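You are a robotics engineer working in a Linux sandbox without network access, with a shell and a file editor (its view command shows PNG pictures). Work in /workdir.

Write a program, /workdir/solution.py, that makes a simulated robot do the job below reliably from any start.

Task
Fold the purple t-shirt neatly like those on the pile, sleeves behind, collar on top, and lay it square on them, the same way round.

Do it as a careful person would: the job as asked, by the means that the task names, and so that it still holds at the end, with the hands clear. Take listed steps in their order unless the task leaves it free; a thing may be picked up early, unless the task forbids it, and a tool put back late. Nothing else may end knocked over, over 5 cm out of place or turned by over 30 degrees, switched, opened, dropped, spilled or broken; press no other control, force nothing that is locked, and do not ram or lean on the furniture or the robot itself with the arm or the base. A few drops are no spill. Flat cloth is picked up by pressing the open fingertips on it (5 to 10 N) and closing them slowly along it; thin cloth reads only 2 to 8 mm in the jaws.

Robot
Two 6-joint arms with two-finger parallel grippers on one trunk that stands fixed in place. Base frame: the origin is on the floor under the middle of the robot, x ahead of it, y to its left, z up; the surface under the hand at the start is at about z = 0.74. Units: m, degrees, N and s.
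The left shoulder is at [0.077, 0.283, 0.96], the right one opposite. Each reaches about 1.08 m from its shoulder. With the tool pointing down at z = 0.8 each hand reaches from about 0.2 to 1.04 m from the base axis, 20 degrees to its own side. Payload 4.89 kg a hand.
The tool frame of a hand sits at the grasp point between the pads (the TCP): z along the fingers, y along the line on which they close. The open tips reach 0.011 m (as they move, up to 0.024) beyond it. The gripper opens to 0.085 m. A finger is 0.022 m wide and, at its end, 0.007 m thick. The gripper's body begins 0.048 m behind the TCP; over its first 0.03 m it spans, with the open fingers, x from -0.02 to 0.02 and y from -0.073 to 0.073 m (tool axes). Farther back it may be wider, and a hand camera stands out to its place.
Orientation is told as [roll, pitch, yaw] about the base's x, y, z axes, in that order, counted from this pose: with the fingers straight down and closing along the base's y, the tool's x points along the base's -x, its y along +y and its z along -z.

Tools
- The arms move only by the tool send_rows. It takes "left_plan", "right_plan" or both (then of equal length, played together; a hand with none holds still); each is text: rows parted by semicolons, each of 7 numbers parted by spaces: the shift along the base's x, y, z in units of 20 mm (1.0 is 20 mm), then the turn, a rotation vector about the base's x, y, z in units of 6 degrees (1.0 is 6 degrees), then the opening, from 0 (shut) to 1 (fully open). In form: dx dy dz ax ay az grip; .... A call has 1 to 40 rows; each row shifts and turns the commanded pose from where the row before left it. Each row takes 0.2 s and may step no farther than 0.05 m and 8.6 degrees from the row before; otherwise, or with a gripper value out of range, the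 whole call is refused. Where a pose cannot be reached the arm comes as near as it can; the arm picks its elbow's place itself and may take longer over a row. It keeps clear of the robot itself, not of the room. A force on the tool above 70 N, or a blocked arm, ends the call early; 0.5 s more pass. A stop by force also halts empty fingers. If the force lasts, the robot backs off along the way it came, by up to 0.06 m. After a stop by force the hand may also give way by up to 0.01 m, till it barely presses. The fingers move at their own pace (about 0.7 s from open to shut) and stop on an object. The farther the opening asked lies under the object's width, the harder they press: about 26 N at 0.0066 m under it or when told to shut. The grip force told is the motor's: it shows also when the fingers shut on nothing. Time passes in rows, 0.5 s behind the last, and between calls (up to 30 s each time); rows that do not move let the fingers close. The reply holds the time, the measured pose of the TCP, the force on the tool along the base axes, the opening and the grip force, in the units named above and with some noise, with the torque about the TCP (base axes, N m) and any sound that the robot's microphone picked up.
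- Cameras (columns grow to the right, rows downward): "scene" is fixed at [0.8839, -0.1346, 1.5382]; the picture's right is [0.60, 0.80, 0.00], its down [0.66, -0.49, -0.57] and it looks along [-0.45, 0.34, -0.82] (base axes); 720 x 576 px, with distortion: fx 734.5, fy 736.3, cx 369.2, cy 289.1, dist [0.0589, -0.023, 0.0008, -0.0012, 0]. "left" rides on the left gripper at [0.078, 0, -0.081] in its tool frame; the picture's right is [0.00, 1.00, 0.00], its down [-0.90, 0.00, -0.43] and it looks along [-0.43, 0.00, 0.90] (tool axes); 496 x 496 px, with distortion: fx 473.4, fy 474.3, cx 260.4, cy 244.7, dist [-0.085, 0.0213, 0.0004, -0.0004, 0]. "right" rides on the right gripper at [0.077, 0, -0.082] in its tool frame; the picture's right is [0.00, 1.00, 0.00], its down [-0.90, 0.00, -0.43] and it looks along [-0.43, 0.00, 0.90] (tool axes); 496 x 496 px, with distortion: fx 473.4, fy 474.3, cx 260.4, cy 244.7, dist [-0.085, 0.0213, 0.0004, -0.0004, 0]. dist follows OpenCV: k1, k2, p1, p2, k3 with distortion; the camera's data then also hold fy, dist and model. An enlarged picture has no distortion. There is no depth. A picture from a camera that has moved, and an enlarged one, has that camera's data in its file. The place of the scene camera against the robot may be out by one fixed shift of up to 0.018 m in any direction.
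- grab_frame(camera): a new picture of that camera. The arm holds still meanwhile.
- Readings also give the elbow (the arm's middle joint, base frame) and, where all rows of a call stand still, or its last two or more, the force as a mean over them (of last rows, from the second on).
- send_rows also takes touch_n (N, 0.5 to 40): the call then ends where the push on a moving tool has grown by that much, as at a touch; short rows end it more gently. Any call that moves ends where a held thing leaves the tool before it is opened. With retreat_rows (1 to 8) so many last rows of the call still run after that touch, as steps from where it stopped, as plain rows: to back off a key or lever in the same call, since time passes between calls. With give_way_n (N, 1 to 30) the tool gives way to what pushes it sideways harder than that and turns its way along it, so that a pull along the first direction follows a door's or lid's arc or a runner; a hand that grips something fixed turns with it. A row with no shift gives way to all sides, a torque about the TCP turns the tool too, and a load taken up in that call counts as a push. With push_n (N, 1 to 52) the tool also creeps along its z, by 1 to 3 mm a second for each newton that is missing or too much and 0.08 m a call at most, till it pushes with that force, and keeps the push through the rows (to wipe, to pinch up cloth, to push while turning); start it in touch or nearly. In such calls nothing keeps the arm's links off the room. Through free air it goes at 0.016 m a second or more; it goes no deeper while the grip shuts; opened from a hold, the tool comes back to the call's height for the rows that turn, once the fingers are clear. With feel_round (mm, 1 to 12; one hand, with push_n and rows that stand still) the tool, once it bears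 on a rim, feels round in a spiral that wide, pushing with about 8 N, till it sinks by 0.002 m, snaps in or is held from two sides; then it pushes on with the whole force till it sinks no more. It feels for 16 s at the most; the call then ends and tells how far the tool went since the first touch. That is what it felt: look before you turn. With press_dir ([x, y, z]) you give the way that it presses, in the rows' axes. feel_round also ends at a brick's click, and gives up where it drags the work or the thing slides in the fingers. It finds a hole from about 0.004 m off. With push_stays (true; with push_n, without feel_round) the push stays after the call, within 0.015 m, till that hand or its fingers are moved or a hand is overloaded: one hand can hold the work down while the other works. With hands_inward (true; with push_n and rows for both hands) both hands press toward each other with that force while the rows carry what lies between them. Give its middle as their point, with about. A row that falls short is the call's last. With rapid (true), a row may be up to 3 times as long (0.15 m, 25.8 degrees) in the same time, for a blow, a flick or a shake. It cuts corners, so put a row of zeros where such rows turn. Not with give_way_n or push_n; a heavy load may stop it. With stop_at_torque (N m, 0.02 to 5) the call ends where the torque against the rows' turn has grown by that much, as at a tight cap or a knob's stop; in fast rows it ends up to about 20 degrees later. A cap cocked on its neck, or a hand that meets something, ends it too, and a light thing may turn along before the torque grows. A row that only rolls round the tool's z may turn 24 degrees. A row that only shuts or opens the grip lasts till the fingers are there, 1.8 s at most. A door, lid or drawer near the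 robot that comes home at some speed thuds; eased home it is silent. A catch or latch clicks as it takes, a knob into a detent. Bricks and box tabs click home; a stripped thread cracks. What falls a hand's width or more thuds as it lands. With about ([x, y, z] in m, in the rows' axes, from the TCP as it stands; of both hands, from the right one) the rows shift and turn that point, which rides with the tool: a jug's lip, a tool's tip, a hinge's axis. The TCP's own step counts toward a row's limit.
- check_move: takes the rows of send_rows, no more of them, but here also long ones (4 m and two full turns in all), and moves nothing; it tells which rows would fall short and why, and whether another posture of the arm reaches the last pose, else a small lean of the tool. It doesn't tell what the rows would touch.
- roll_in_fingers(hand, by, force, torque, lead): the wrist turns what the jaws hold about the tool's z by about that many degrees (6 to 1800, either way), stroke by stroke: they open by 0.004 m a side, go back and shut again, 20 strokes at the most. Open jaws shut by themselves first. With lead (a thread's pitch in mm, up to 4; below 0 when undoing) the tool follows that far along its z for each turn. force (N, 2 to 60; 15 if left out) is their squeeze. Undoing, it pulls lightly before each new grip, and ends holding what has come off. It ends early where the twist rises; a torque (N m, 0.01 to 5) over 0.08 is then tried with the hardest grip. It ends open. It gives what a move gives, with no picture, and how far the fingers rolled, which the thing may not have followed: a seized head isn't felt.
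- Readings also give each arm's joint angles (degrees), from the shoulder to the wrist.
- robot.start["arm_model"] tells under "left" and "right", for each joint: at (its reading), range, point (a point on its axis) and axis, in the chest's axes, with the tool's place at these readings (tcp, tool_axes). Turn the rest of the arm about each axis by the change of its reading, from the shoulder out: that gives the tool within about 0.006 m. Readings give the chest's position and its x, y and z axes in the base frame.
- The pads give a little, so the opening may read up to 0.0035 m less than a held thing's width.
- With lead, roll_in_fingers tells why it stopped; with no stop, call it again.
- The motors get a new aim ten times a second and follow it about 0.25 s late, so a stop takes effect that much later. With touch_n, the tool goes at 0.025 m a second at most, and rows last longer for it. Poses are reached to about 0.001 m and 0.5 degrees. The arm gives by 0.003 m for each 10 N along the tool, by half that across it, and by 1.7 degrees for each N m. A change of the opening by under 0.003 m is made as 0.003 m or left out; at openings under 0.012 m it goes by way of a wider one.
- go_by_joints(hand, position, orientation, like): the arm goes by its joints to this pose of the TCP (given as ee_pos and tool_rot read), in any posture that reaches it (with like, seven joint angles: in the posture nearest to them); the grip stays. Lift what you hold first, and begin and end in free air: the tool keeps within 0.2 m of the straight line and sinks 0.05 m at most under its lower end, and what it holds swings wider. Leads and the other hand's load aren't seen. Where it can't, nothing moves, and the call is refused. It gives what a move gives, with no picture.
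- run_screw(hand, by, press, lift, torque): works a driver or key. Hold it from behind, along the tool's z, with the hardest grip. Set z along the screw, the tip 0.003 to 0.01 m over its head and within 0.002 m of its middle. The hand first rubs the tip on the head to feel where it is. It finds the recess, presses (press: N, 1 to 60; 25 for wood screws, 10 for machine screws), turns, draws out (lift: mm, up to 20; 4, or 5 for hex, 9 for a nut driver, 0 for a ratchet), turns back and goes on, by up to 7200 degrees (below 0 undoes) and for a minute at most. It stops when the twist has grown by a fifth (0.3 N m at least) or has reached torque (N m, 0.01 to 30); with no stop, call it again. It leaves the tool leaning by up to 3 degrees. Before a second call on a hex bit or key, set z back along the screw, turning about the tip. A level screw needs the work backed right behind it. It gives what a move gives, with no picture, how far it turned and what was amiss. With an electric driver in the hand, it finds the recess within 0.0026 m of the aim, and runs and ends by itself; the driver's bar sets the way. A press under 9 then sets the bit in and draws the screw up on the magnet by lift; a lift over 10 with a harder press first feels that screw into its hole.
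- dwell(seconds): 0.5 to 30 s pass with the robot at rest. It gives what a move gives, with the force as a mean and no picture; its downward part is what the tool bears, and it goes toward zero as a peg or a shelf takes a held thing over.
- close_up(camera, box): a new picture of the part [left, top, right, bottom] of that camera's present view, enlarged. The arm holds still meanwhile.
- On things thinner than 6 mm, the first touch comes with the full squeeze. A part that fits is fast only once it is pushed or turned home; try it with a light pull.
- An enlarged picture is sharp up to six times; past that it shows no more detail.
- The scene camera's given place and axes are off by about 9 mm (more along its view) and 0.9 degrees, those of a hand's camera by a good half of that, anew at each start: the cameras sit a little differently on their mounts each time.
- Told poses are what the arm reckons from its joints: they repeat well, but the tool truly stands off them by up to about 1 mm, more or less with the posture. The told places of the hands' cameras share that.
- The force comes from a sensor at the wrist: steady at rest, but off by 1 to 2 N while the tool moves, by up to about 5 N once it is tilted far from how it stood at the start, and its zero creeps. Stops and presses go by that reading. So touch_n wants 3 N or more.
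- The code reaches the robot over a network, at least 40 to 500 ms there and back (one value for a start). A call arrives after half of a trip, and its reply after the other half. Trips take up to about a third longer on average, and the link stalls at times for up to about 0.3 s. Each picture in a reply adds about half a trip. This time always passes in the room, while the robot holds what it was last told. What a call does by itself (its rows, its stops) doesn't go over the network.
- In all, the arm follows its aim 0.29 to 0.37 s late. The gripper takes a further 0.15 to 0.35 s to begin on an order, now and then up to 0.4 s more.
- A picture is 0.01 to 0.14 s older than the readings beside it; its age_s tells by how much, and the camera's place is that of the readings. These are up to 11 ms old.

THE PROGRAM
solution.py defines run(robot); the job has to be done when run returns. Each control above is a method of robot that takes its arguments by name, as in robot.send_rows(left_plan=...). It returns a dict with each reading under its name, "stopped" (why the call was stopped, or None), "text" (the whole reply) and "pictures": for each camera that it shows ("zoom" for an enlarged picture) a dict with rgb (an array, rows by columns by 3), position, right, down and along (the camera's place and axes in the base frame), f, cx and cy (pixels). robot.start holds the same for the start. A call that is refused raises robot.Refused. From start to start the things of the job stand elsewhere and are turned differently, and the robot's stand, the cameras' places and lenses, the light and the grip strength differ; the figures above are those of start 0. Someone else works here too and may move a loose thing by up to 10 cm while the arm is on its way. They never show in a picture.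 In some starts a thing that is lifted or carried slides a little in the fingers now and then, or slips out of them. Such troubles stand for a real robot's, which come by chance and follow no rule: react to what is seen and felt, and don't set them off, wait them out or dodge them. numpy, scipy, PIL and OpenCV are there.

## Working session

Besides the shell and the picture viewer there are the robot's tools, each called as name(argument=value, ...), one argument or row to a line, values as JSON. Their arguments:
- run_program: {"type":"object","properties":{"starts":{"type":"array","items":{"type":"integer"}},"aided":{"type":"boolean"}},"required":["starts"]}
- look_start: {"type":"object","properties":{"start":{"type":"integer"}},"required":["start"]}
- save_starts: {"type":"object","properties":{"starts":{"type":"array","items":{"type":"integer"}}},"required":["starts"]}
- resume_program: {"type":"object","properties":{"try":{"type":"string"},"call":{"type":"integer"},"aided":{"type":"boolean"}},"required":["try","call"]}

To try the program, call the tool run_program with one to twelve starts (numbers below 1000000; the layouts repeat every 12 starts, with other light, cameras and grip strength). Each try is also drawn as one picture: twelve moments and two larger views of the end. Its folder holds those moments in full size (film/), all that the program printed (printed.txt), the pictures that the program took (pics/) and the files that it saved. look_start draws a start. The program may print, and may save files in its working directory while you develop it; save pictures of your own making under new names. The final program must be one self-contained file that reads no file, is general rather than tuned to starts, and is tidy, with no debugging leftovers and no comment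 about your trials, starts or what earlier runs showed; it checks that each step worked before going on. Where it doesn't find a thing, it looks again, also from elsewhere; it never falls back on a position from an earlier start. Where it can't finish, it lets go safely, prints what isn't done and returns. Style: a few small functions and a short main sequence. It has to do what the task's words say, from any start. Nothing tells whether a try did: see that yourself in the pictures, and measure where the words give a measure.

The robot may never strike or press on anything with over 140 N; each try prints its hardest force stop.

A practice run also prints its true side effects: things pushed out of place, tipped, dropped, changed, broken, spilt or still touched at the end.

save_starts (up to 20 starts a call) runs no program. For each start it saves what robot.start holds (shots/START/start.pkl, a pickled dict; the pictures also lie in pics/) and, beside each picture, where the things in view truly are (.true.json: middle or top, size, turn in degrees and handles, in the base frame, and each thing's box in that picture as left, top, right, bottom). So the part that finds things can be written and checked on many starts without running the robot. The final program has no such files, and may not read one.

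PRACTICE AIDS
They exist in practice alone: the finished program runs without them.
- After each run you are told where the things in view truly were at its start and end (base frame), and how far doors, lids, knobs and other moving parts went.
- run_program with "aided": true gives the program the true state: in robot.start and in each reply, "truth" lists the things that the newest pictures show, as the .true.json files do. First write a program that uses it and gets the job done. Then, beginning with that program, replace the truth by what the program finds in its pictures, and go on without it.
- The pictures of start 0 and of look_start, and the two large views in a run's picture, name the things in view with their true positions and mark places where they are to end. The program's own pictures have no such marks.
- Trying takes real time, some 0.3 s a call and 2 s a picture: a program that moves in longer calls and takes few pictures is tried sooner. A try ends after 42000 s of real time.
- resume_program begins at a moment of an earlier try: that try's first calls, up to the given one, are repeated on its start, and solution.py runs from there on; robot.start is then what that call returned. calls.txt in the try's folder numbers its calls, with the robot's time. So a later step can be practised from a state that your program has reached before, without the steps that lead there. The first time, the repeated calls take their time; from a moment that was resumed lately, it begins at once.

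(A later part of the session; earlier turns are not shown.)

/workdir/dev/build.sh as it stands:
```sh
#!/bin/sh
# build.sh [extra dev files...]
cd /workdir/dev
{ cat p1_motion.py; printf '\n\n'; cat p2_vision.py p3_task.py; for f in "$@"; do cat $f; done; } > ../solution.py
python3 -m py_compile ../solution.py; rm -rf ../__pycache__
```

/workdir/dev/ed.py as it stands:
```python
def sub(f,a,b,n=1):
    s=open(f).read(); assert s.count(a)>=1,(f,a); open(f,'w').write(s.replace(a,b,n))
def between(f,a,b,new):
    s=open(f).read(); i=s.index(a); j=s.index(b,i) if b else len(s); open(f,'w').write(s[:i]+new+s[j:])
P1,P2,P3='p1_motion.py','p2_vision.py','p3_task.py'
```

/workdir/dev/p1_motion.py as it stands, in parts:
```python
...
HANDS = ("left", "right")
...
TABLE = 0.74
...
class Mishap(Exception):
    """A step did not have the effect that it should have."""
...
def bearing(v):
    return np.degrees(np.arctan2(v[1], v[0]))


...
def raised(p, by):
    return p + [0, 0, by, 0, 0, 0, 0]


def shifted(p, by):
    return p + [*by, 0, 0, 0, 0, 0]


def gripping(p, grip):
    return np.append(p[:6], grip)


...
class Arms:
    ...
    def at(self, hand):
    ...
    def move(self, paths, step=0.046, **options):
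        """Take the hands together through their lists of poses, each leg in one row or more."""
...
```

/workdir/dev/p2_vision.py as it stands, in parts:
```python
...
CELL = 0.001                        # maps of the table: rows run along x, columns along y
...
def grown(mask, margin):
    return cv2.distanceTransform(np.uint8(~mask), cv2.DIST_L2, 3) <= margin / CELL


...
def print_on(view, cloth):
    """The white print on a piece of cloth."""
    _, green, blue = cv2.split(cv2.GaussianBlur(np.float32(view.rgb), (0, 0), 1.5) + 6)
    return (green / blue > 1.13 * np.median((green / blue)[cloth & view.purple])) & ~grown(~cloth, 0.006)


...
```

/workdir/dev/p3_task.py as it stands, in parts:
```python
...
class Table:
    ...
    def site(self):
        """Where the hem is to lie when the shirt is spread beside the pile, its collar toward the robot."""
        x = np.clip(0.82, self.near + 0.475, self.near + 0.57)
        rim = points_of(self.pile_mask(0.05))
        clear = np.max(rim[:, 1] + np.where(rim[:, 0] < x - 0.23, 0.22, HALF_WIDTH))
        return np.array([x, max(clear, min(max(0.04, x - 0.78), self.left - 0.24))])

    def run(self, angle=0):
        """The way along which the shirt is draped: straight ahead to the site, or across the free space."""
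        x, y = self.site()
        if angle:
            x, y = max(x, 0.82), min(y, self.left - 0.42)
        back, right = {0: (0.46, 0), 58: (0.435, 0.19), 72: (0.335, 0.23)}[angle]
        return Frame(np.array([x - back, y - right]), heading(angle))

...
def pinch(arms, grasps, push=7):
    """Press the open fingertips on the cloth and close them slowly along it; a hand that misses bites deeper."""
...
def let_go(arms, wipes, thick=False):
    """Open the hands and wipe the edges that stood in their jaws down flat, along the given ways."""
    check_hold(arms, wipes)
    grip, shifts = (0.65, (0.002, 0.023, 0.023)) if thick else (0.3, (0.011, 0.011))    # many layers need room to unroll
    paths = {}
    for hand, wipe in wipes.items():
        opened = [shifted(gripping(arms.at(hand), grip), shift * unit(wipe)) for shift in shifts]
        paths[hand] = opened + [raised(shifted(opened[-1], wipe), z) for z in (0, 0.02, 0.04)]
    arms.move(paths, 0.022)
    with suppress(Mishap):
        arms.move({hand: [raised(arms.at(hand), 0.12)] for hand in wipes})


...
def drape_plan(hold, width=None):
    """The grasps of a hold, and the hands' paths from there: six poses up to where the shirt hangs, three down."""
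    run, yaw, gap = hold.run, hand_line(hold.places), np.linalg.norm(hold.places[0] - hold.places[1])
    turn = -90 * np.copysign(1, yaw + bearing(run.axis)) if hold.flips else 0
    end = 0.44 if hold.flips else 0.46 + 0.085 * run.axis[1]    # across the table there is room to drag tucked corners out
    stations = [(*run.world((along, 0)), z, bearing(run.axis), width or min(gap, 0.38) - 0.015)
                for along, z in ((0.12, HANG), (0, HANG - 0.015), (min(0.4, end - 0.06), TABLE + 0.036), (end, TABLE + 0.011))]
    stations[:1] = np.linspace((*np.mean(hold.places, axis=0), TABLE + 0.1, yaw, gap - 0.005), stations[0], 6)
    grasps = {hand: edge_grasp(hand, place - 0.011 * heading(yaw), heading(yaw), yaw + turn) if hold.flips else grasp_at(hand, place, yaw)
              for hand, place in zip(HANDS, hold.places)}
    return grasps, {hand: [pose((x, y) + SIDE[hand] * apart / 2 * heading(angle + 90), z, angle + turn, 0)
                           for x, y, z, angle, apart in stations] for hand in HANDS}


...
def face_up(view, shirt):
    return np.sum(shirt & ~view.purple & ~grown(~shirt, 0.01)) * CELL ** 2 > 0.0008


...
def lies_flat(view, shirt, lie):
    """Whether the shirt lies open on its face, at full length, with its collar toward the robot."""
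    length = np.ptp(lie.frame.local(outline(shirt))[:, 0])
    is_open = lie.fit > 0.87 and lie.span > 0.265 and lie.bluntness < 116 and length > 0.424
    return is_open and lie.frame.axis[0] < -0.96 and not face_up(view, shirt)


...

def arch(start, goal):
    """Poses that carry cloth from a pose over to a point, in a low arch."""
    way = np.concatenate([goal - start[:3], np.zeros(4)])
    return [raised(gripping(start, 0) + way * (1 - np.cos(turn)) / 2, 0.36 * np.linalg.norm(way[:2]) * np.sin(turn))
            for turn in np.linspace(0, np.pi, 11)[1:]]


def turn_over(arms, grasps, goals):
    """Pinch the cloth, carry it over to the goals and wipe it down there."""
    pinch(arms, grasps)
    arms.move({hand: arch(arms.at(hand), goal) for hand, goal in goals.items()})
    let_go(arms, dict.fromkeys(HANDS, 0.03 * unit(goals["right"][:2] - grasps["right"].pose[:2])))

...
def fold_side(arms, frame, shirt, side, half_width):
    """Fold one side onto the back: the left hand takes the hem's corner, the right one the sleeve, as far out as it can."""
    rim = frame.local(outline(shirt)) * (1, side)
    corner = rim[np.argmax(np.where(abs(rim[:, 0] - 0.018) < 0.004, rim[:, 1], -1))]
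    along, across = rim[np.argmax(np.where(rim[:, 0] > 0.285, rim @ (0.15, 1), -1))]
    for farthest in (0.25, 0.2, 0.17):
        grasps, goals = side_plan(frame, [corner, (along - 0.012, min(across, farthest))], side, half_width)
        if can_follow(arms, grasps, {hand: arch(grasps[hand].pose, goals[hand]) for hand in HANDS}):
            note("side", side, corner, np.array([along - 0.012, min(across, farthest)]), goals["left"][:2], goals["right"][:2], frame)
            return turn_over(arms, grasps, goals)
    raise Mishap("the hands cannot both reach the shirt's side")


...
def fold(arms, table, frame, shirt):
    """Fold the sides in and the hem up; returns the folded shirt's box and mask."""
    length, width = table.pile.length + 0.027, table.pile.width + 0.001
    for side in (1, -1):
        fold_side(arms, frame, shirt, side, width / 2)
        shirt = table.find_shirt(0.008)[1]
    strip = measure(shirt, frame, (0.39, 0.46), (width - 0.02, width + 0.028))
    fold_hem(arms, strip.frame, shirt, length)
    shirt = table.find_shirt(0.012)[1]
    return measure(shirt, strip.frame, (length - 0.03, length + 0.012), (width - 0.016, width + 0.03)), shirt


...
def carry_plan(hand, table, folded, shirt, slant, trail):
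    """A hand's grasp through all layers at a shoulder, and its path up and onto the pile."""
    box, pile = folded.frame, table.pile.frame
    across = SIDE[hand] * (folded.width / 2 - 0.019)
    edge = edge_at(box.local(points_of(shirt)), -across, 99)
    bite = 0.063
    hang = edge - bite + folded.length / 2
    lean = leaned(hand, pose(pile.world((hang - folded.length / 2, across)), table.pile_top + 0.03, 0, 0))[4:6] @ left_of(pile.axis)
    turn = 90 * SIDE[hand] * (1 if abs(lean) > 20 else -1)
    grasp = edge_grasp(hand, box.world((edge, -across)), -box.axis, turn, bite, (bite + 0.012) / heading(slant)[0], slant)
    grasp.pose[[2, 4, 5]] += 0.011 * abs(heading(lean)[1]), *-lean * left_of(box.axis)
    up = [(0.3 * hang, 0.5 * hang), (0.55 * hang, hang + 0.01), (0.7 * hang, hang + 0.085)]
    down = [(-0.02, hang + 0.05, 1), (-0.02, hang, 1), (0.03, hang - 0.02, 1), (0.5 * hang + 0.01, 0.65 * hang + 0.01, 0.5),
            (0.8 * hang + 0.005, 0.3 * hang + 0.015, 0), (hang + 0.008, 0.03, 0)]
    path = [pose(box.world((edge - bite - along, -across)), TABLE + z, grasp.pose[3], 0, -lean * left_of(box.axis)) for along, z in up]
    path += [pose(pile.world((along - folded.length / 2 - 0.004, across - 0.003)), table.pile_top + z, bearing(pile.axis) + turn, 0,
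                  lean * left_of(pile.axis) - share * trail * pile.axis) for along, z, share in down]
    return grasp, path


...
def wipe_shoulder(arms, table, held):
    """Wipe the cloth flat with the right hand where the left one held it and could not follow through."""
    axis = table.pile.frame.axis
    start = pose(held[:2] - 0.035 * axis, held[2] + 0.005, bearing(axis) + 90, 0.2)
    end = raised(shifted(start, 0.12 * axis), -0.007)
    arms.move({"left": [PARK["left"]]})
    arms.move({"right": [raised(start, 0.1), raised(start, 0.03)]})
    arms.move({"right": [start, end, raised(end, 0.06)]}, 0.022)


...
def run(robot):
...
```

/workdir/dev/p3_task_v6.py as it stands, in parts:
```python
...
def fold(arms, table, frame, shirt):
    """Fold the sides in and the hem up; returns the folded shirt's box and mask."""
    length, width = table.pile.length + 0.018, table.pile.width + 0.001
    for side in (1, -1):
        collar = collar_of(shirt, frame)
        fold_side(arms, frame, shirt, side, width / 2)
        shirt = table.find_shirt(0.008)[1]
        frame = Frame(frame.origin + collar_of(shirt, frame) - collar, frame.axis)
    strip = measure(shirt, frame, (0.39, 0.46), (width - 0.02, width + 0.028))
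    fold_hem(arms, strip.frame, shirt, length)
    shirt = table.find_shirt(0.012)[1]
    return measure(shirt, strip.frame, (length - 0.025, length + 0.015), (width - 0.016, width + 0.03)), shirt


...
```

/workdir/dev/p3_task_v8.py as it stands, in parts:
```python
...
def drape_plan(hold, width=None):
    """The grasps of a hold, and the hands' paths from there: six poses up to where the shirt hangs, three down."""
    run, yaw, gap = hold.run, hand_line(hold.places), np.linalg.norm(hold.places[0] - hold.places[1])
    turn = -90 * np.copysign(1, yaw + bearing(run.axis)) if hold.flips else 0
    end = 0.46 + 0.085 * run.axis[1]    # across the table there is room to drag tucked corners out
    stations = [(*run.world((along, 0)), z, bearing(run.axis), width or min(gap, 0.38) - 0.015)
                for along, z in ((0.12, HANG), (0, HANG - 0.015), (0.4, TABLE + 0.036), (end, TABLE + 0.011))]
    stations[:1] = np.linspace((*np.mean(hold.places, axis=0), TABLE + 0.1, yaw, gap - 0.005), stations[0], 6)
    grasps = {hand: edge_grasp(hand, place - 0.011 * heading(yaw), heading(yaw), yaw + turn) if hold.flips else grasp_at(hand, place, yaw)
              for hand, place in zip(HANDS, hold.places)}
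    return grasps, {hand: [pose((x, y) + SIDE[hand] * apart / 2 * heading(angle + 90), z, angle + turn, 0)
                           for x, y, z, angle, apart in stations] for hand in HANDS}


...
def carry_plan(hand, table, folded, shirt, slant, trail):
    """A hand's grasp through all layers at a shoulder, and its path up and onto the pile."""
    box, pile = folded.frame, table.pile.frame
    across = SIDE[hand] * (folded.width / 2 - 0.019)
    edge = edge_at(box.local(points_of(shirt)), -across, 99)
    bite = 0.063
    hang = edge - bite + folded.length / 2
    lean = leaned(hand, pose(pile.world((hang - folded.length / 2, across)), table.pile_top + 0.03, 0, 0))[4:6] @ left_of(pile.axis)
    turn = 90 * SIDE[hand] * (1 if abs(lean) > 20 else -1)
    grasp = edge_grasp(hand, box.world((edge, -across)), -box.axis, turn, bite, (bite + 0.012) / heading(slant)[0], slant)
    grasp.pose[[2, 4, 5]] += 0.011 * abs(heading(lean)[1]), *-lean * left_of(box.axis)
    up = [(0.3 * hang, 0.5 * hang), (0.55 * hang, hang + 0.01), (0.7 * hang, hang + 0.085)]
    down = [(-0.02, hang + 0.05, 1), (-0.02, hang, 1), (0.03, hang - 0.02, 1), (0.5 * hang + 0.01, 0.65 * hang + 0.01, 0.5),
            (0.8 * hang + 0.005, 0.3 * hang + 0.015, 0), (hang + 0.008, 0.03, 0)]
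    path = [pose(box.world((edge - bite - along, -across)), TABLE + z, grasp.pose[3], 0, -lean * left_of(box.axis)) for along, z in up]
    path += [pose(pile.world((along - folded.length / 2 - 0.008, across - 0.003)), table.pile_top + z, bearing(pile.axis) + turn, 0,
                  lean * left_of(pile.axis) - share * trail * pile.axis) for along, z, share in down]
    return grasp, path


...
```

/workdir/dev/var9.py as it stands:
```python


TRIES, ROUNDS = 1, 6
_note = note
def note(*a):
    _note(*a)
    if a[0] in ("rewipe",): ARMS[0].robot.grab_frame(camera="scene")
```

View /tmp/a.png

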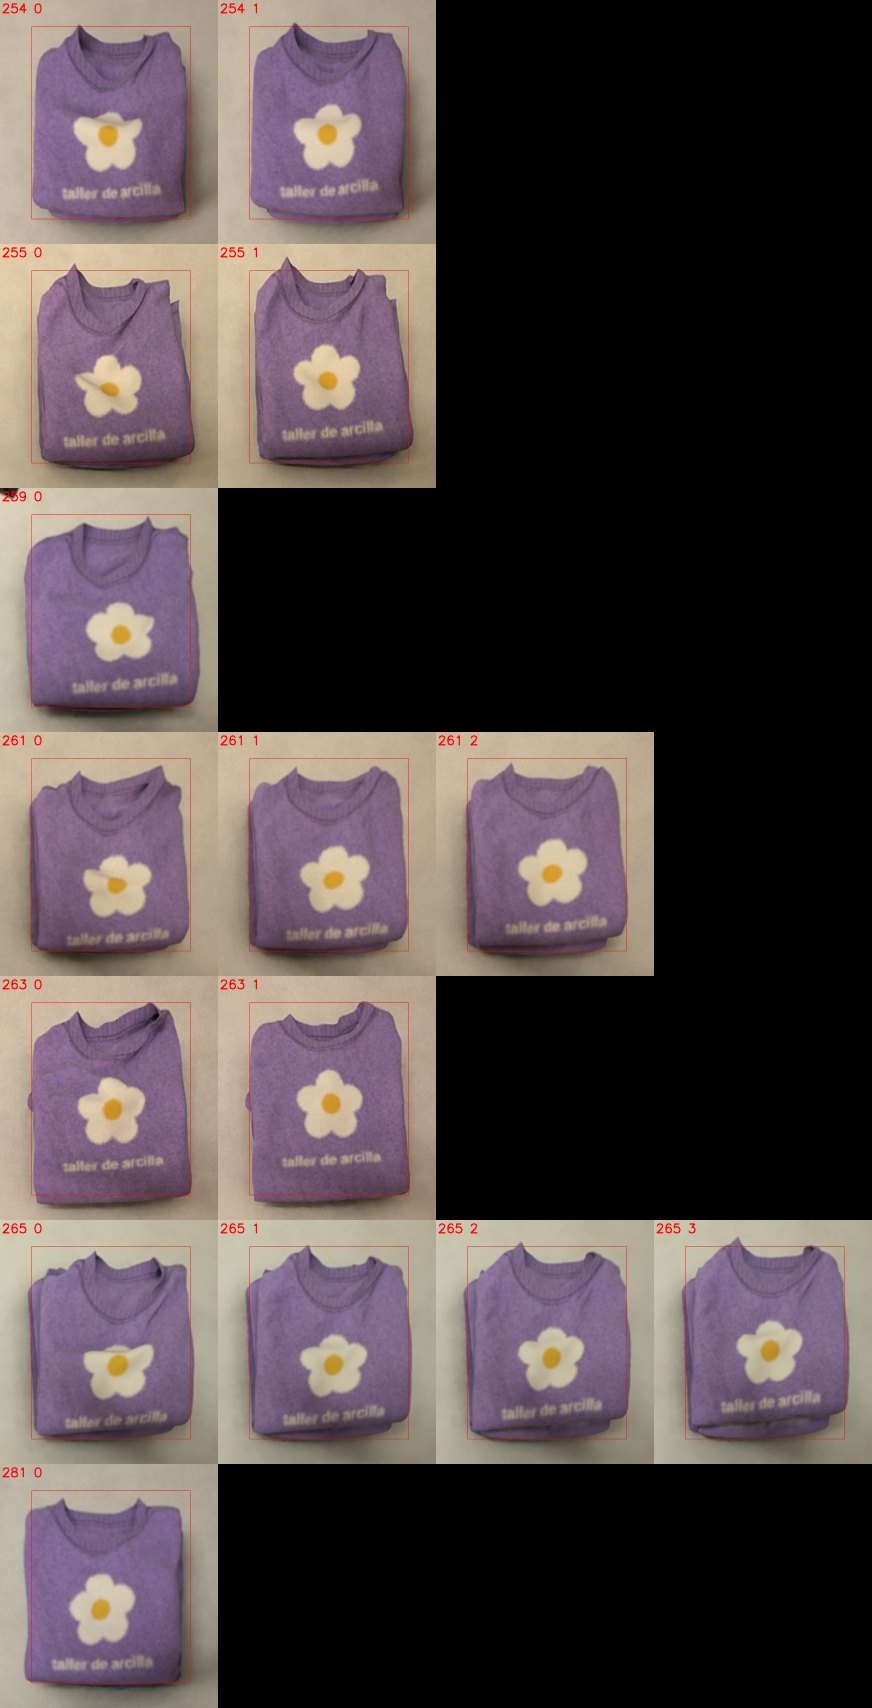

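```bash
cd /workdir/dev; python3 - <<'EOF'
from ed import *
# 1 length
sub(P3,"table.pile.length + 0.027","table.pile.length + 0.022")
sub(P3,"(length - 0.03, length + 0.012), (width - 0.016","(length - 0.025, length + 0.015), (width - 0.016")
# 2 release
sub(P3,"(0.65, (0.002, 0.023, 0.023)) if thick","(0.65, (0.023, 0.023)) if thick")
sub(P3,"along - folded.length / 2 - 0.004, across - 0.003","along - folded.length / 2 - 0.008, across - 0.003")
# 3 side fold
sub(P3,'''def arch(start, goal):
    """Poses that carry cloth from a pose over to a point, in a low arch."""
    way = np.concatenate([goal - start[:3], np.zeros(4)])
    return [raised(gripping(start, 0) + way * (1 - np.cos(turn)) / 2, 0.36 * np.linalg.norm(way[:2]) * np.sin(turn))
            for turn in np.linspace(0, np.pi, 11)[1:]]


def turn_over(arms, grasps, goals):
    """Pinch the cloth, carry it over to the goals and wipe it down there."""
    pinch(arms, grasps)
    arms.move({hand: arch(arms.at(hand), goal) for hand, goal in goals.items()})
''','''def arches(starts, goals, duck):
    """Paths that carry cloth over to the goals in low arches; the right wrist ducks under the left arm by `duck` degrees."""
    paths = {}
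    for hand, goal in goals.items():
        way = np.concatenate([goal - starts[hand][:3], np.zeros(4)])
        bow = np.array([0, 0, 0.36 * np.linalg.norm(way[:2]), 0, 0, duck * (hand == "right"), 0])
        paths[hand] = [gripping(starts[hand], 0) + way * (1 - np.cos(turn)) / 2 + bow * np.sin(turn)
                       for turn in np.linspace(0, np.pi, 11)[1:]]
    return paths


def turn_over(arms, grasps, goals, duck=0):
    """Pinch the cloth, carry it over to the goals and wipe it down there."""
    pinch(arms, grasps)
    arms.move(arches({hand: arms.at(hand) for hand in HANDS}, goals, duck))
''')
sub(P3,'''    for farthest in (0.25, 0.2, 0.17):
''','''    for farthest, duck in itertools.product((0.25, 0.2, 0.17), (0, 20, 35)):
''')
sub(P3,'''{hand: arch(grasps[hand].pose, goals[hand]) for hand in HANDS}):
            note("side", side, corner,''','''arches({hand: grasps[hand].pose for hand in HANDS}, goals, duck)):
            note("side", side, duck, corner,''')
sub(P3,'''            return turn_over(arms, grasps, goals)
    raise Mishap("the hands cannot both reach the shirt's side")''','''            return turn_over(arms, grasps, goals, duck)
    raise Mishap("the hands cannot both reach the shirt's side")''')
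sub(P3,"self.near + 0.475, self.near + 0.57","self.near + 0.465, self.near + 0.57")
# 4 flips
sub(P3,"    end = 0.44 if hold.flips else 0.46 + 0.085 * run.axis[1]    #","    end = 0.46 + 0.085 * run.axis[1]    #")
sub(P3,"(min(0.4, end - 0.06), TABLE + 0.036)","(0.4, TABLE + 0.036)")
# 5 bluntness
sub(P3,"lie.bluntness < 116","lie.bluntness < 128")
# 6 face up
sub(P3,"    return np.sum(shirt & ~view.purple & ~grown(~shirt, 0.01)) * CELL ** 2 > 0.0008","    return np.sum(print_on(view, shirt)) * CELL ** 2 > 0.0009")
# 7 wipe
sub(P3,"held[2] + 0.005, bearing(axis) + 90, 0.2)\n    end = raised(shifted(start, 0.12 * axis), -0.007)","held[2] + 0.018, bearing(axis) + 90, 0.2)\n    end = raised(shifted(start, 0.12 * axis), -0.019)")
EOF
diff p3_task_v8.py p3_task.py | grep -n "end" | head; cat t_lie.py | head -30; grep -n "F *\$\|hem0F" /workdir/runs/0{17,19,20,22,23,29}_start*/log.txt | cut -c1-110 | head -30
```

```text
117:>     end = raised(shifted(start, 0.12 * axis), -0.019)
120:>     arms.move({"right": [start, end, raised(end, 0.06)]}, 0.022)
exec(open('/workdir/dev/t_vis.py').read()); import re
from multiprocessing import Pool
def one(d):
    L=open(d+'/log.txt').read(); out=[]
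    n=[float(x) for x in re.findall(r'-?\d+\.\d*',[l for l in L.split('\n') if l.startswith('## table')][0])]
    pm=grown(filled(Pile(Frame(np.array(n[:2]),unit(n[2:4])),n[4],n[5]).outline()),0.025)
    pics=[]
    for l in L.split('\n'):
        m=re.match(r'\[\d+ (v\d+_\S+_(left|right))\]',l)
        if m: pics.append(m[1])
        elif l.startswith('## spread'):
            P=[load(d+'/'+p) for p in pics[-3:] if 'init' not in p]
            try:
                v=mosaic(P,0.745); sh=blobs(solid(v.purple&~pm),0.012)[0]; lie=read_lie(v,sh)
                out.append((d[-3:],l[10:62].split('Hold')[0],'print %d'%print_on(v,sh).sum(),'old %d'%np.sum(sh & ~v.purple & ~grown(~sh, 0.01)),'blunt %d'%lie.bluntness if lie else ''))
            except Exception as e: out.append((d[-3:],repr(e)))
        if l.startswith('##') or 'send17' in l: pics=[]
    return out
if __name__=='__main__':
    for o in Pool(8).map(one,[d for r in sys.argv[1].split(',') for d in sorted(glob.glob(f'/workdir/runs/{r}_start*'))]):
        for x in o: print(*x)
/workdir/runs/019_start209/log.txt:206:## spread 2 [0.692 0.247 0.454 0 UP] hem0F Hold(kind='hem', places=([[ 
/workdir/runs/019_start209/log.txt:243:## spread 5 [0.716 0.263 0.382 40 UP] hem0F Hold(kind='hem', places=([[
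/workdir/runs/019_start214/log.txt:203:## spread 3 [0.834 0.298 0.444 14 UP] hem0F Hold(kind='hem', places=([[
/workdir/runs/020_start216/log.txt:77:## spread 3 [0.748 0.268 0.384 80 UP] hem0F Hold(kind='hem', places=([[ 
/workdir/runs/020_start216/log.txt:220:## spread 5 [0.755 0.283 0.376 65 UP] hem0F Hold(kind='hem', places=([[
/workdir/runs/020_start216/log.txt:244:## spread 7 [0.734 0.294 0.383 65 UP] hem0F Hold(kind='hem', places=([[
/workdir/runs/020_start217/log.txt:106:## spread 2 [0.655 0.243 0.373 70 UP] hem0F Hold(kind='hem', places=([[
/workdir/runs/020_start219/log.txt:218:## spread 7 [0.750 0.309 0.352 70 UP] hem0F Hold(kind='hem', places=([[
/workdir/runs/020_start223/log.txt:157:## spread 2 [0.717 0.298 0.418 -19 UP] hem0F Hold(kind='hem', places=([
/workdir/runs/020_start223/log.txt:208:## spread 6 [0.898 0.304 0.431 75 UP] hem0F Hold(kind='hem', places=([[
/workdir/runs/020_start225/log.txt:207:## spread 6 [0.713 0.277 0.367 65 UP] hem0F Hold(kind='hem', places=([[
/workdir/runs/020_start226/log.txt:77:## spread 3 [0.780 0.260 0.374 65 UP] hem0F Hold(kind='hem', places=([[ 
/workdir/runs/020_start227/log.txt:157:## spread 2 [0.663 0.223 0.419 20 UP] hem0F Hold(kind='hem', places=([[
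/workdir/runs/023_start241/log.txt:73:## spread 3 [0.777 0.307 0.363 65 UP] hem0F Hold(kind='hem', places=([[0
/workdir/runs/029_start269/log.txt:77:## spread 3 [0.771 0.274 0.372 75 UP] hem0F Hold(kind='hem', places=([[ 
/workdir/runs/029_start269/log.txt:101:## spread 5 [0.770 0.299 0.384 65 UP] hem0F Hold(kind='hem', places=([[
```

```bash
cd /workdir/dev; for r in 017 019 020 022 023 029; do for d in $(ls -d ../runs/${r}_start*); do echo -n "${d##*/}: "; grep "^## spread\|^## mishap\|^## offpile\|^## final\|^## side 1" $d/log.txt | sed -E 's/Hold\(.*//; s/## spread //; s/## side 1.*/FOLD/; s/## final.*/FIN/; s/## mishap (.{12}).*/M:\1/; s/ None//; s/0\././g' | tr '\n' ';' | cut -c1-520; echo; done; done | grep -v "^$" | grep "hem0F\|shoulders"
```

```text
019_start204: 0 [-] tips58 ;1 [.811 .273 .425 90] hem0 ;2 [.922 .285 .441 180] flat;FOLD;FIN;FIN;## offpile 0;M:the fingers ;## offpile 1;2 [- UP] tips58 ;3 [.605 .227 .450 -5] tips58 ;4 [- UP] tips58 ;5 [.801 .181 .436 -59] shoulders72 ;6 [.843 .291 .438 70] hem0 ;
019_start206: 0 [-] tips58 ;1 [.835 .268 .427 85] hem0 ;2 [.906 .271 .443 180] flat;FOLD;FIN;FIN;## offpile 0;1 [- UP] edge0F ;2 [.703 .206 .435 65] tips58 ;3 [-] tips58 ;4 [- UP] edge0F ;5 [.790 .282 .420 -175 UP] shoulders72 ;6 [-] tips58 ;
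019_start207: 0 [-] tips58 ;1 [.858 .264 .425 85] hem0 ;2 [.928 .286 .445 175] flat;FOLD;FIN;FIN;## offpile 0;1 [-] tips58 ;2 [-] tips58 ;3 [.630 .174 .325 55] shoulders72 ;4 [.633 .189 .354 85] tips58 ;5 [.634 .242 .302 50] shoulders72 ;6 [.658 .291 .320 65] hem0 ;
019_start209: 0 [-] tips58 ;1 [.796 .289 .406 85] hem0 ;2 [.940 .302 .434 180] flat;FOLD;FIN;FIN;## offpile 0;1 [- UP] tips58 ;2 [.692 .247 .454 0 UP] hem0F ;3 [.810 .248 .422 175] shoulders72 ;4 [- UP] tips58 ;5 [.716 .263 .382 40 UP] hem0F ;6 [.913 .268 .440 180] flat;
019_start211: 0 [-] tips58 ;1 [.805 .232 .412 85] hem0 ;2 [.915 .289 .445 180] flat;FOLD;FIN;## offpile 0;1 [-] tips58 ;2 [-] tips58 ;3 [.670 .305 .401 140] hem0 ;4 [.683 .305 .418 -170] shoulders0 ;5 [.618 .243 .342 5] tips58 ;6 [-] edge0F ;
019_start214: 0 [-] tips58 ;1 [.771 .249 .409 85] hem0 ;2 [.914 .273 .439 180] flat;FOLD;FIN;## offpile 0;M:the fingers ;## offpile 1;2 [- UP] tips58 ;3 [.834 .298 .444 14 UP] hem0F ;4 [.939 .299 .453 -175] flat;
019_start215: 0 [-] tips58 ;1 [.815 .285 .408 85] hem0 ;2 [.923 .315 .442 180] flat;FOLD;FIN;M:the shirt do;FIN;## offpile 0;1 [- UP] tips58 ;2 [-] tips58 ;3 [-] edge0 ;4 [.908 .310 .445 180 UP] shoulders72 ;5 [.750 .258 .360 70] hem0 ;6 [.891 .255 .441 175] shoulders72 ;
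020_start216: 0 [-] tips58 ;1 [.832 .228 .429 90] hem0 ;2 [.855 .241 .456 -175] shoulders72 ;3 [.748 .268 .384 80 UP] hem0F ;4 [.893 .278 .449 175] flat;FOLD;FIN;M:the shirt ha;## offpile 0;1 [-] tips58 ;2 [- UP] edge0F ;3 [.833 .233 .447 175] hem0 ;4 [.829 .255 .444 175] shoulders72 ;5 [.755 .283 .376 65 UP] hem0F ;6 [.840 .288 .432 180] shoulders72 ;7 [.734 .294 .383 65 UP] hem0F ;
020_start217: 0 [-] tips58 ;1 [.851 .291 .414 85] hem0 ;2 [.941 .312 .440 180] flat;FOLD;M:a hand fell ;0 [.740 .222 .439 180] hem0 ;1 [.780 .234 .444 175] shoulders72 ;2 [.655 .243 .373 70 UP] hem0F ;3 [.927 .301 .442 180] flat;
020_start218: 0 [-] tips58 ;1 [.776 .270 .408 85] hem0 ;2 [.899 .290 .429 180] flat;FOLD;FIN;## offpile 0;1 [- UP] tips58 ;2 [-] edge0 ;3 [.862 .303 .426 180 UP] shoulders72 ;4 [.708 .299 .375 85] hem0 ;5 [.883 .308 .445 -175] flat;
020_start219: 0 [-] tips58 ;1 [.817 .256 .423 85] hem0 ;2 [.908 .282 .436 180] flat;FOLD;FIN;## offpile 0;1 [- UP] tips58 ;2 [.705 .296 .425 -24] shoulders72 ;3 [.674 .254 .411 65] hem0 ;4 [.811 .270 .432 180 UP] shoulders72 ;5 [.754 .262 .372 90] hem0 ;6 [.908 .259 .433 180] shoulders72 ;7 [.750 .309 .352 70 UP] hem0F ;
020_start220: 0 [-] tips58 ;1 [.756 .267 .399 80] hem0 ;2 [.906 .308 .450 -175] flat;FOLD;FIN;## offpile 0;1 [-] tips58 ;2 [- UP] tips58 ;3 [.833 .202 .416 -59] shoulders72 ;4 [.870 .307 .438 75] hem0 ;5 [.935 .293 .441 175] flat;
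020_start221: 0 [-] tips58 ;1 [.765 .234 .406 85] hem0 ;2 [.916 .295 .439 170] flat;FOLD;FIN;## offpile 0;1 [- UP] tips58 ;2 [- UP] tips58 ;3 [-] edge0 ;4 [.901 .299 .437 180 UP] shoulders72 ;5 [.796 .276 .368 75] hem0 ;6 [.904 .274 .447 175] flat;
020_start222: 0 [-] tips58 ;1 [.768 .271 .399 70] hem0 ;2 [.899 .300 .443 175] flat;FOLD;FIN;## offpile 0;1 [- UP] tips58 ;2 [- UP] tips58 ;3 [-] edge0 ;M:a hand fell ;4 [-] edge0F ;5 [.886 .222 .448 175] hem0 ;6 [.727 .234 .458 -14] shoulders72 ;7 [.940 .309 .433 -105] hem0 ;
020_start223: 0 [-] tips58 ;1 [.793 .235 .410 85] hem0 ;2 [.877 .278 .434 180] flat;FOLD;FIN;## offpile 0;1 [- UP] tips58 ;2 [.717 .298 .418 -19 UP] hem0F ;M:stopped in r;3 [-] tips58 ;4 [-] tips58 ;5 [.899 .281 .420 -50 UP] shoulders72 ;6 [.898 .304 .431 75 UP] hem0F ;7 [.919 .308 .434 180] flat;
020_start225: 0 [-] tips58 ;1 [.832 .302 .418 85] hem0 ;2 [.918 .317 .449 -175] flat;FOLD;FIN;## offpile 0;1 [-] tips58 ;2 [.664 .280 .439 -19] shoulders72 ;3 [-] tips58 ;4 [.632 .294 .422 130] hem0 ;5 [.840 .310 .438 180] shoulders72 ;6 [.713 .277 .367 65 UP] hem0F ;7 [.858 .301 .434 180] shoulders72 ;
020_start226: 0 [-] tips58 ;1 [.786 .275 .427 85] hem0 ;2 [.901 .258 .452 170] shoulders72 ;3 [.780 .260 .374 65 UP] hem0F ;4 [.915 .296 .445 -175] flat;FOLD;FIN;## offpile 0;1 [- UP] tips58 ;2 [-] tips58 ;3 [-] edge0 ;4 [.765 .278 .442 180] hem0 ;5 [.805 .289 .447 180] shoulders72 ;M:the cloth ha;6 [-] tips58 ;7 [-] tips58 ;
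020_start227: 0 [-] tips58 ;1 [.792 .303 .407 75] hem0 ;2 [.901 .310 .442 180] flat;FOLD;FIN;## offpile 0;1 [- UP] tips58 ;2 [.663 .223 .419 20 UP] hem0F ;3 [.665 .234 .412 175] shoulders0 ;4 [-] tips58 ;5 [-] edge0F ;6 [.684 .306 .406 180] hem0 ;7 [.715 .312 .413 -175] tips58 ;
022_start237: 0 [-] tips58 ;M:stopped in r;1 [-] tips58 ;2 [-] edge0 ;3 [.667 .311 .398 -165 UP] shoulders72 ;4 [.684 .194 .393 100] tips58 ;5 [.694 .227 .357 50] tips58 ;M:the shirt di;
023_start241: 0 [-] tips58 ;1 [.784 .288 .410 75] hem0 ;2 [.910 .283 .438 180] shoulders72 ;3 [.777 .307 .363 65 UP] hem0F ;4 [.902 .311 .443 180] flat;FOLD;M:the hands ca;
023_start250: 0 [-] tips58 ;M:stopped in r;1 [-] tips58 ;2 [-] tips58 ;3 [.700 .299 .351 59] shoulders72 ;M:the cloth ha;4 [-] tips58 ;5 [-] tips58 ;M:the shirt di;
029_start260: 0 [-] tips58 ;1 [.750 .264 .411 85] hem0 ;2 [.851 .266 .432 175] shoulders72 ;3 [.764 .261 .366 70] hem0 ;4 [.901 .249 .440 -175 UP] shoulders72 ;5 [.806 .306 .380 65] hem0 ;M:the shirt di;
029_start269: 0 [-] tips58 ;1 [.769 .276 .407 80] hem0 ;2 [.925 .290 .434 180] shoulders72 ;3 [.771 .274 .372 75 UP] hem0F ;4 [.898 .296 .422 175] shoulders72 ;5 [.770 .299 .384 65 UP] hem0F ;M:the shirt di;
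```

```bash
cd /workdir/dev; sed -i 's/^TRIES, ROUNDS = 1, 6/TRIES, ROUNDS = 1, 5/' var9.py; ./build.sh hooks.py var9.py; for L in 1 5; do timeout 280 python3 fake3.py $L | cut -c1-170 & done; wait
```

```text
## measure [ 0.216 0.191 0.979 -179.625] [ 0.114 -0.001]
## stack (26, 0) {'left': Grasp(pose=([ 4.524e-01, 6.520e-02, 7.642e-01, 9.037e+01, 2.621e+01, -3.278e+01, 9.817e-01]), sweep=([ 0.033, 0.000, -0.018])), 'right': Grasp(p
## lift
## over
## rewipe
## done
## final [-0.028 0. -0. 1. -0. 0.997] [-0.104 -0.087] [0.106 0.088]
## mishap the shirt does not lie smooth and square on the pile
[113 send2 t=197.5 real=12] r: [0.42, -0
Not done: the shirt does not lie neatly folded on the pile (the shirt does not lie smooth and square on the pile).
## hem 0.215 -0.002 0.001 {'left': (-0.203), 'right': (-0.214)} {'left': ([0.579 , 0.225, 0.762 ]), 'right': ([0.579, 0.089, 0.762 ])} Frame(origin=([0.716, 0.159]), axis
## measure [ 0.216 0.192 0.974 -179.165] [ 0.114 -0.003]
## stack (26, 0) {'left': Grasp(pose=([ 0.553, 0.236, 0.758, -89.164, 25.997, 0.378, 0.981]), sweep=([ 0.033, 0.000, -0.018])), 'right': Grasp(pose=([5.502e-01, 8.196e-02
## lift
## over
## done
## final [-0.028 0. 0. 1.002 -0.003 0.993] [-0.107 -0.087] [0.103 0.088]
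## mishap the shirt does not lie smooth and square on the pile
[107 send2 t=191.1 real=12] r: [0.42, -0
Not done: the shirt does not lie neatly folded on the pile (the shirt does not lie smooth and square on the pile).
```

run_program(
  starts=[288,289,290,291,292,293,294,295,296,297,298,299],
  aided=true,
)

```text
start 288: the program ran to its end; ended at 256 s after 117 calls; force stops 0; side effects: none; picture: runs/031_start288/film.png
truly, at the start (base frame, m): purple t-shirt middle [0.683, 0.095, 0.766], its own corners (two of the hem, then the upper outer ends) [[0.702, 0.094, 0.741], [0.652, 0.138, 0.741], [0.62, 0.166, 0.745], [0.768, 0.045, 0.741]], the middle of its top edge [0.647, 0.204, 0.741], 24% lying open; folded purple t-shirt middle [0.53, -0.288, 0.771], turned -84.0 degrees; folded purple t-shirt middle [0.542, -0.279, 0.75], turned -86.0 degrees
truly, at the end (base frame, m): purple t-shirt middle [0.523, -0.285, 0.796], its own corners (two of the hem, then the upper outer ends) [[0.613, -0.255, 0.791], [0.617, -0.286, 0.801], [0.531, -0.305, 0.79], [0.52, -0.226, 0.791]], the middle of its top edge [0.63, -0.275, 0.791], 25% lying open; folded purple t-shirt middle [0.53, -0.288, 0.771], turned -84.0 degrees

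start 289: the program ran to its end; ended at 245 s after 106 calls; force stops 0; side effects: none; picture: runs/031_start289/film.png
truly, at the start (base frame, m): purple t-shirt middle [0.747, 0.122, 0.766], its own corners (two of the hem, then the upper outer ends) [[0.766, 0.124, 0.741], [0.711, 0.162, 0.741], [0.676, 0.185, 0.745], [0.838, 0.084, 0.741]], the middle of its top edge [0.698, 0.227, 0.741], 24% lying open; folded purple t-shirt middle [0.783, -0.168, 0.771], turned -57.0 degrees; folded purple t-shirt middle [0.788, -0.163, 0.75], turned -60.0 degrees
truly, at the end (base frame, m): purple t-shirt middle [0.774, -0.178, 0.797], its own corners (two of the hem, then the upper outer ends) [[0.85, -0.108, 0.789], [0.853, -0.136, 0.79], [0.785, -0.205, 0.797], [0.753, -0.151, 0.79]], the middle of its top edge [0.868, -0.121, 0.79], 25% lying open

start 290: the program ran to its end; ended at 220 s after 101 calls; force stops 0; side effects: none; picture: runs/031_start290/film.png
truly, at the start (base frame, m): purple t-shirt middle [0.566, -0.033, 0.766], its own corners (two of the hem, then the upper outer ends) [[0.582, -0.043, 0.741], [0.56, 0.02, 0.741], [0.545, 0.059, 0.745], [0.617, -0.118, 0.741]], the middle of its top edge [0.587, 0.08, 0.741], 24% lying open; folded purple t-shirt middle [0.516, -0.263, 0.771], turned -109.0 degrees; folded purple t-shirt middle [0.525, -0.26, 0.75], turned -112.0 degrees
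truly, at the end (base frame, m): purple t-shirt middle [0.627, 0.384, 0.753], its own corners (two of the hem, then the upper outer ends) [[0.874, 0.343, 0.752], [0.697, 0.232, 0.742], [0.477, 0.446, 0.748], [0.564, 0.308, 0.748]], the middle of its top edge [0.478, 0.484, 0.768], 38% lying open; folded purple t-shirt middle [0.516, -0.263, 0.771], turned -109.0 degrees; folded purple t-shirt middle [0.525, -0.26, 0.75], turned -112.0 degrees
Not done: the shirt does not lie neatly folded on the pile (the shirt did not come to lie flat).

start 291: the program ran to its end; ended at 248 s after 122 calls; force stops 0; side effects: none; picture: runs/031_start291/film.png
truly, at the start (base frame, m): purple t-shirt middle [0.67, 0.031, 0.766], its own corners (two of the hem, then the upper outer ends) [[0.686, 0.019, 0.741], [0.669, 0.084, 0.741], [0.658, 0.125, 0.745], [0.713, -0.058, 0.741]], the middle of its top edge [0.702, 0.141, 0.741], 24% lying open; folded purple t-shirt middle [0.626, -0.251, 0.771], turned -87.0 degrees; folded purple t-shirt middle [0.638, -0.245, 0.75], turned -89.0 degrees
truly, at the end (base frame, m): purple t-shirt middle [0.618, -0.253, 0.795], its own corners (two of the hem, then the upper outer ends) [[0.715, -0.228, 0.796], [0.693, -0.251, 0.795], [0.618, -0.283, 0.794], [0.597, -0.243, 0.786]], the middle of its top edge [0.726, -0.243, 0.792], 26% lying open

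start 292: the program ran to its end; ended at 231 s after 115 calls; force stops 0; side effects: none; picture: runs/031_start292/film.png
truly, at the start (base frame, m): purple t-shirt middle [0.604, 0.044, 0.766], its own corners (two of the hem, then the upper outer ends) [[0.623, 0.04, 0.741], [0.581, 0.092, 0.741], [0.554, 0.125, 0.745], [0.68, -0.019, 0.741]], the middle of its top edge [0.588, 0.158, 0.741], 24% lying open; folded purple t-shirt middle [0.567, -0.243, 0.771], turned -83.0 degrees; folded purple t-shirt middle [0.579, -0.233, 0.75], turned -86.0 degrees
truly, at the end (base frame, m): purple t-shirt middle [0.558, -0.249, 0.795], its own corners (two of the hem, then the upper outer ends) [[0.656, -0.215, 0.789], [0.652, -0.242, 0.791], [0.554, -0.305, 0.791], [0.598, -0.253, 0.794]], the middle of its top edge [0.667, -0.234, 0.788], 26% lying open; folded purple t-shirt middle [0.567, -0.243, 0.771], turned -83.0 degrees

start 293: the program ran to its end; ended at 207 s after 97 calls; force stops 0; side effects: none; picture: runs/031_start293/film.png
truly, at the start (base frame, m): purple t-shirt middle [0.587, -0.306, 0.766], its own corners (two of the hem, then the upper outer ends) [[0.606, -0.307, 0.741], [0.559, -0.26, 0.741], [0.528, -0.231, 0.745], [0.67, -0.36, 0.741]], the middle of its top edge [0.558, -0.194, 0.741], 24% lying open; folded purple t-shirt middle [0.512, -0.6, 0.771], turned -100.0 degrees; folded purple t-shirt middle [0.522, -0.602, 0.75], turned -103.0 degrees
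truly, at the end (base frame, m): purple t-shirt middle [0.586, 0.017, 0.749], its own corners (two of the hem, then the upper outer ends) [[0.418, -0.147, 0.742], [0.657, -0.19, 0.747], [0.693, 0.01, 0.745], [0.491, 0.083, 0.764]], the middle of its top edge [0.609, 0.079, 0.761], 68% lying open; folded purple t-shirt middle [0.512, -0.6, 0.771], turned -100.0 degrees
Not done: the shirt does not lie neatly folded on the pile (the shirt did not come to lie flat).

start 294: the program ran to its end; ended at 246 s after 108 calls; force stops 0; side effects: none; picture: runs/031_start294/film.png
truly, at the start (base frame, m): purple t-shirt middle [0.657, 0.128, 0.766], its own corners (two of the hem, then the upper outer ends) [[0.672, 0.116, 0.741], [0.659, 0.182, 0.741], [0.651, 0.223, 0.745], [0.695, 0.037, 0.741]], the middle of its top edge [0.696, 0.237, 0.741], 24% lying open; folded purple t-shirt middle [0.566, -0.235, 0.771], turned -103.0 degrees; folded purple t-shirt middle [0.576, -0.235, 0.75], turned -106.0 degrees
truly, at the end (base frame, m): purple t-shirt middle [0.556, -0.228, 0.796], its own corners (two of the hem, then the upper outer ends) [[0.645, -0.232, 0.796], [0.631, -0.265, 0.798], [0.589, -0.21, 0.801], [0.561, -0.157, 0.796]], the middle of its top edge [0.66, -0.255, 0.787], 27% lying open; folded purple t-shirt middle [0.566, -0.235, 0.771], turned -103.0 degrees

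start 295: the program ran to its end; ended at 234 s after 115 calls; force stops 0; side effects: none; picture: runs/031_start295/film.png
truly, at the start (base frame, m): purple t-shirt middle [0.681, 0.133, 0.766], its own corners (two of the hem, then the upper outer ends) [[0.699, 0.13, 0.741], [0.656, 0.181, 0.741], [0.629, 0.213, 0.745], [0.758, 0.072, 0.741]], the middle of its top edge [0.661, 0.247, 0.741], 24% lying open; folded purple t-shirt middle [0.59, -0.363, 0.771], turned -66.0 degrees; folded purple t-shirt middle [0.597, -0.357, 0.75], turned -69.0 degrees
truly, at the end (base frame, m): purple t-shirt middle [0.584, -0.367, 0.796], its own corners (two of the hem, then the upper outer ends) [[0.655, -0.288, 0.791], [0.664, -0.336, 0.787], [0.588, -0.399, 0.791], [0.565, -0.324, 0.792]], the middle of its top edge [0.68, -0.317, 0.795], 26% lying open; folded purple t-shirt middle [0.59, -0.363, 0.771], turned -66.0 degrees; folded purple t-shirt middle [0.597, -0.357, 0.75], turned -69.0 degrees

start 296: the program ran to its end; ended at 219 s after 115 calls; force stops 0; side effects: none; picture: runs/031_start296/film.png
truly, at the start (base frame, m): purple t-shirt middle [0.484, -0.038, 0.766], its own corners (two of the hem, then the upper outer ends) [[0.5, -0.048, 0.741], [0.478, 0.015, 0.741], [0.463, 0.054, 0.745], [0.535, -0.123, 0.741]], the middle of its top edge [0.505, 0.075, 0.741], 24% lying open; folded purple t-shirt middle [0.384, -0.368, 0.771], turned -114.0 degrees; peg bowl middle [0.795, -0.55, 0.766], turned 90.0 degrees; folded purple t-shirt middle [0.393, -0.363, 0.75], turned -116.0 degrees
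truly, at the end (base frame, m): purple t-shirt middle [0.375, -0.363, 0.795], its own corners (two of the hem, then the upper outer ends) [[0.48, -0.365, 0.788], [0.448, -0.412, 0.789], [0.365, -0.392, 0.791], [0.389, -0.328, 0.8]], the middle of its top edge [0.475, -0.409, 0.783], 26% lying open; folded purple t-shirt middle [0.387, -0.369, 0.771], turned -113.0 degrees; folded purple t-shirt middle [0.396, -0.364, 0.75], turned -116.0 degrees

start 297: the program ran to its end; ended at 245 s after 108 calls; force stops 0; side effects: none; picture: runs/031_start297/film.png
truly, at the start (base frame, m): purple t-shirt middle [0.675, 0.069, 0.766], its own corners (two of the hem, then the upper outer ends) [[0.692, 0.06, 0.741], [0.663, 0.121, 0.741], [0.645, 0.159, 0.745], [0.734, -0.011, 0.741]], the middle of its top edge [0.685, 0.183, 0.741], 24% lying open; folded purple t-shirt middle [0.576, -0.186, 0.771], turned -56.0 degrees; folded purple t-shirt middle [0.581, -0.18, 0.75], turned -58.0 degrees
truly, at the end (base frame, m): purple t-shirt middle [0.569, -0.195, 0.795], its own corners (two of the hem, then the upper outer ends) [[0.641, -0.107, 0.788], [0.641, -0.183, 0.795], [0.614, -0.261, 0.794], [0.593, -0.206, 0.793]], the middle of its top edge [0.655, -0.131, 0.787], 28% lying open

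start 298: the program ran to its end; ended at 220 s after 113 calls; force stops 0; side effects: none; picture: runs/031_start298/film.png
truly, at the start (base frame, m): purple t-shirt middle [0.593, 0.093, 0.766], its own corners (two of the hem, then the upper outer ends) [[0.611, 0.087, 0.741], [0.574, 0.143, 0.741], [0.551, 0.178, 0.745], [0.662, 0.023, 0.741]], the middle of its top edge [0.587, 0.208, 0.741], 24% lying open; folded purple t-shirt middle [0.507, -0.298, 0.771], turned -87.0 degrees; folded purple t-shirt middle [0.518, -0.292, 0.75], turned -90.0 degrees
truly, at the end (base frame, m): purple t-shirt middle [0.495, -0.297, 0.796], its own corners (two of the hem, then the upper outer ends) [[0.594, -0.264, 0.787], [0.571, -0.293, 0.787], [0.481, -0.325, 0.793], [0.487, -0.25, 0.791]], the middle of its top edge [0.608, -0.295, 0.788], 26% lying open; folded purple t-shirt middle [0.507, -0.298, 0.771], turned -87.0 degrees; folded purple t-shirt middle [0.518, -0.292, 0.75], turned -90.0 degrees

start 299: the program ran to its end; ended at 209 s after 108 calls; force stops 0; side effects: none; picture: runs/031_start299/film.png
truly, at the start (base frame, m): purple t-shirt middle [0.638, -0.04, 0.766], its own corners (two of the hem, then the upper outer ends) [[0.657, -0.04, 0.741], [0.606, 0.003, 0.741], [0.574, 0.03, 0.745], [0.724, -0.088, 0.741]], the middle of its top edge [0.6, 0.069, 0.741], 24% lying open; folded purple t-shirt middle [0.618, -0.321, 0.771], turned -80.0 degrees; folded purple t-shirt middle [0.629, -0.309, 0.75], turned -83.0 degrees
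truly, at the end (base frame, m): purple t-shirt middle [0.614, -0.33, 0.796], its own corners (two of the hem, then the upper outer ends) [[0.699, -0.26, 0.798], [0.673, -0.332, 0.79], [0.609, -0.357, 0.793], [0.646, -0.353, 0.797]], the middle of its top edge [0.727, -0.306, 0.785], 27% lying open; folded purple t-shirt middle [0.618, -0.321, 0.771], turned -80.0 degrees
```

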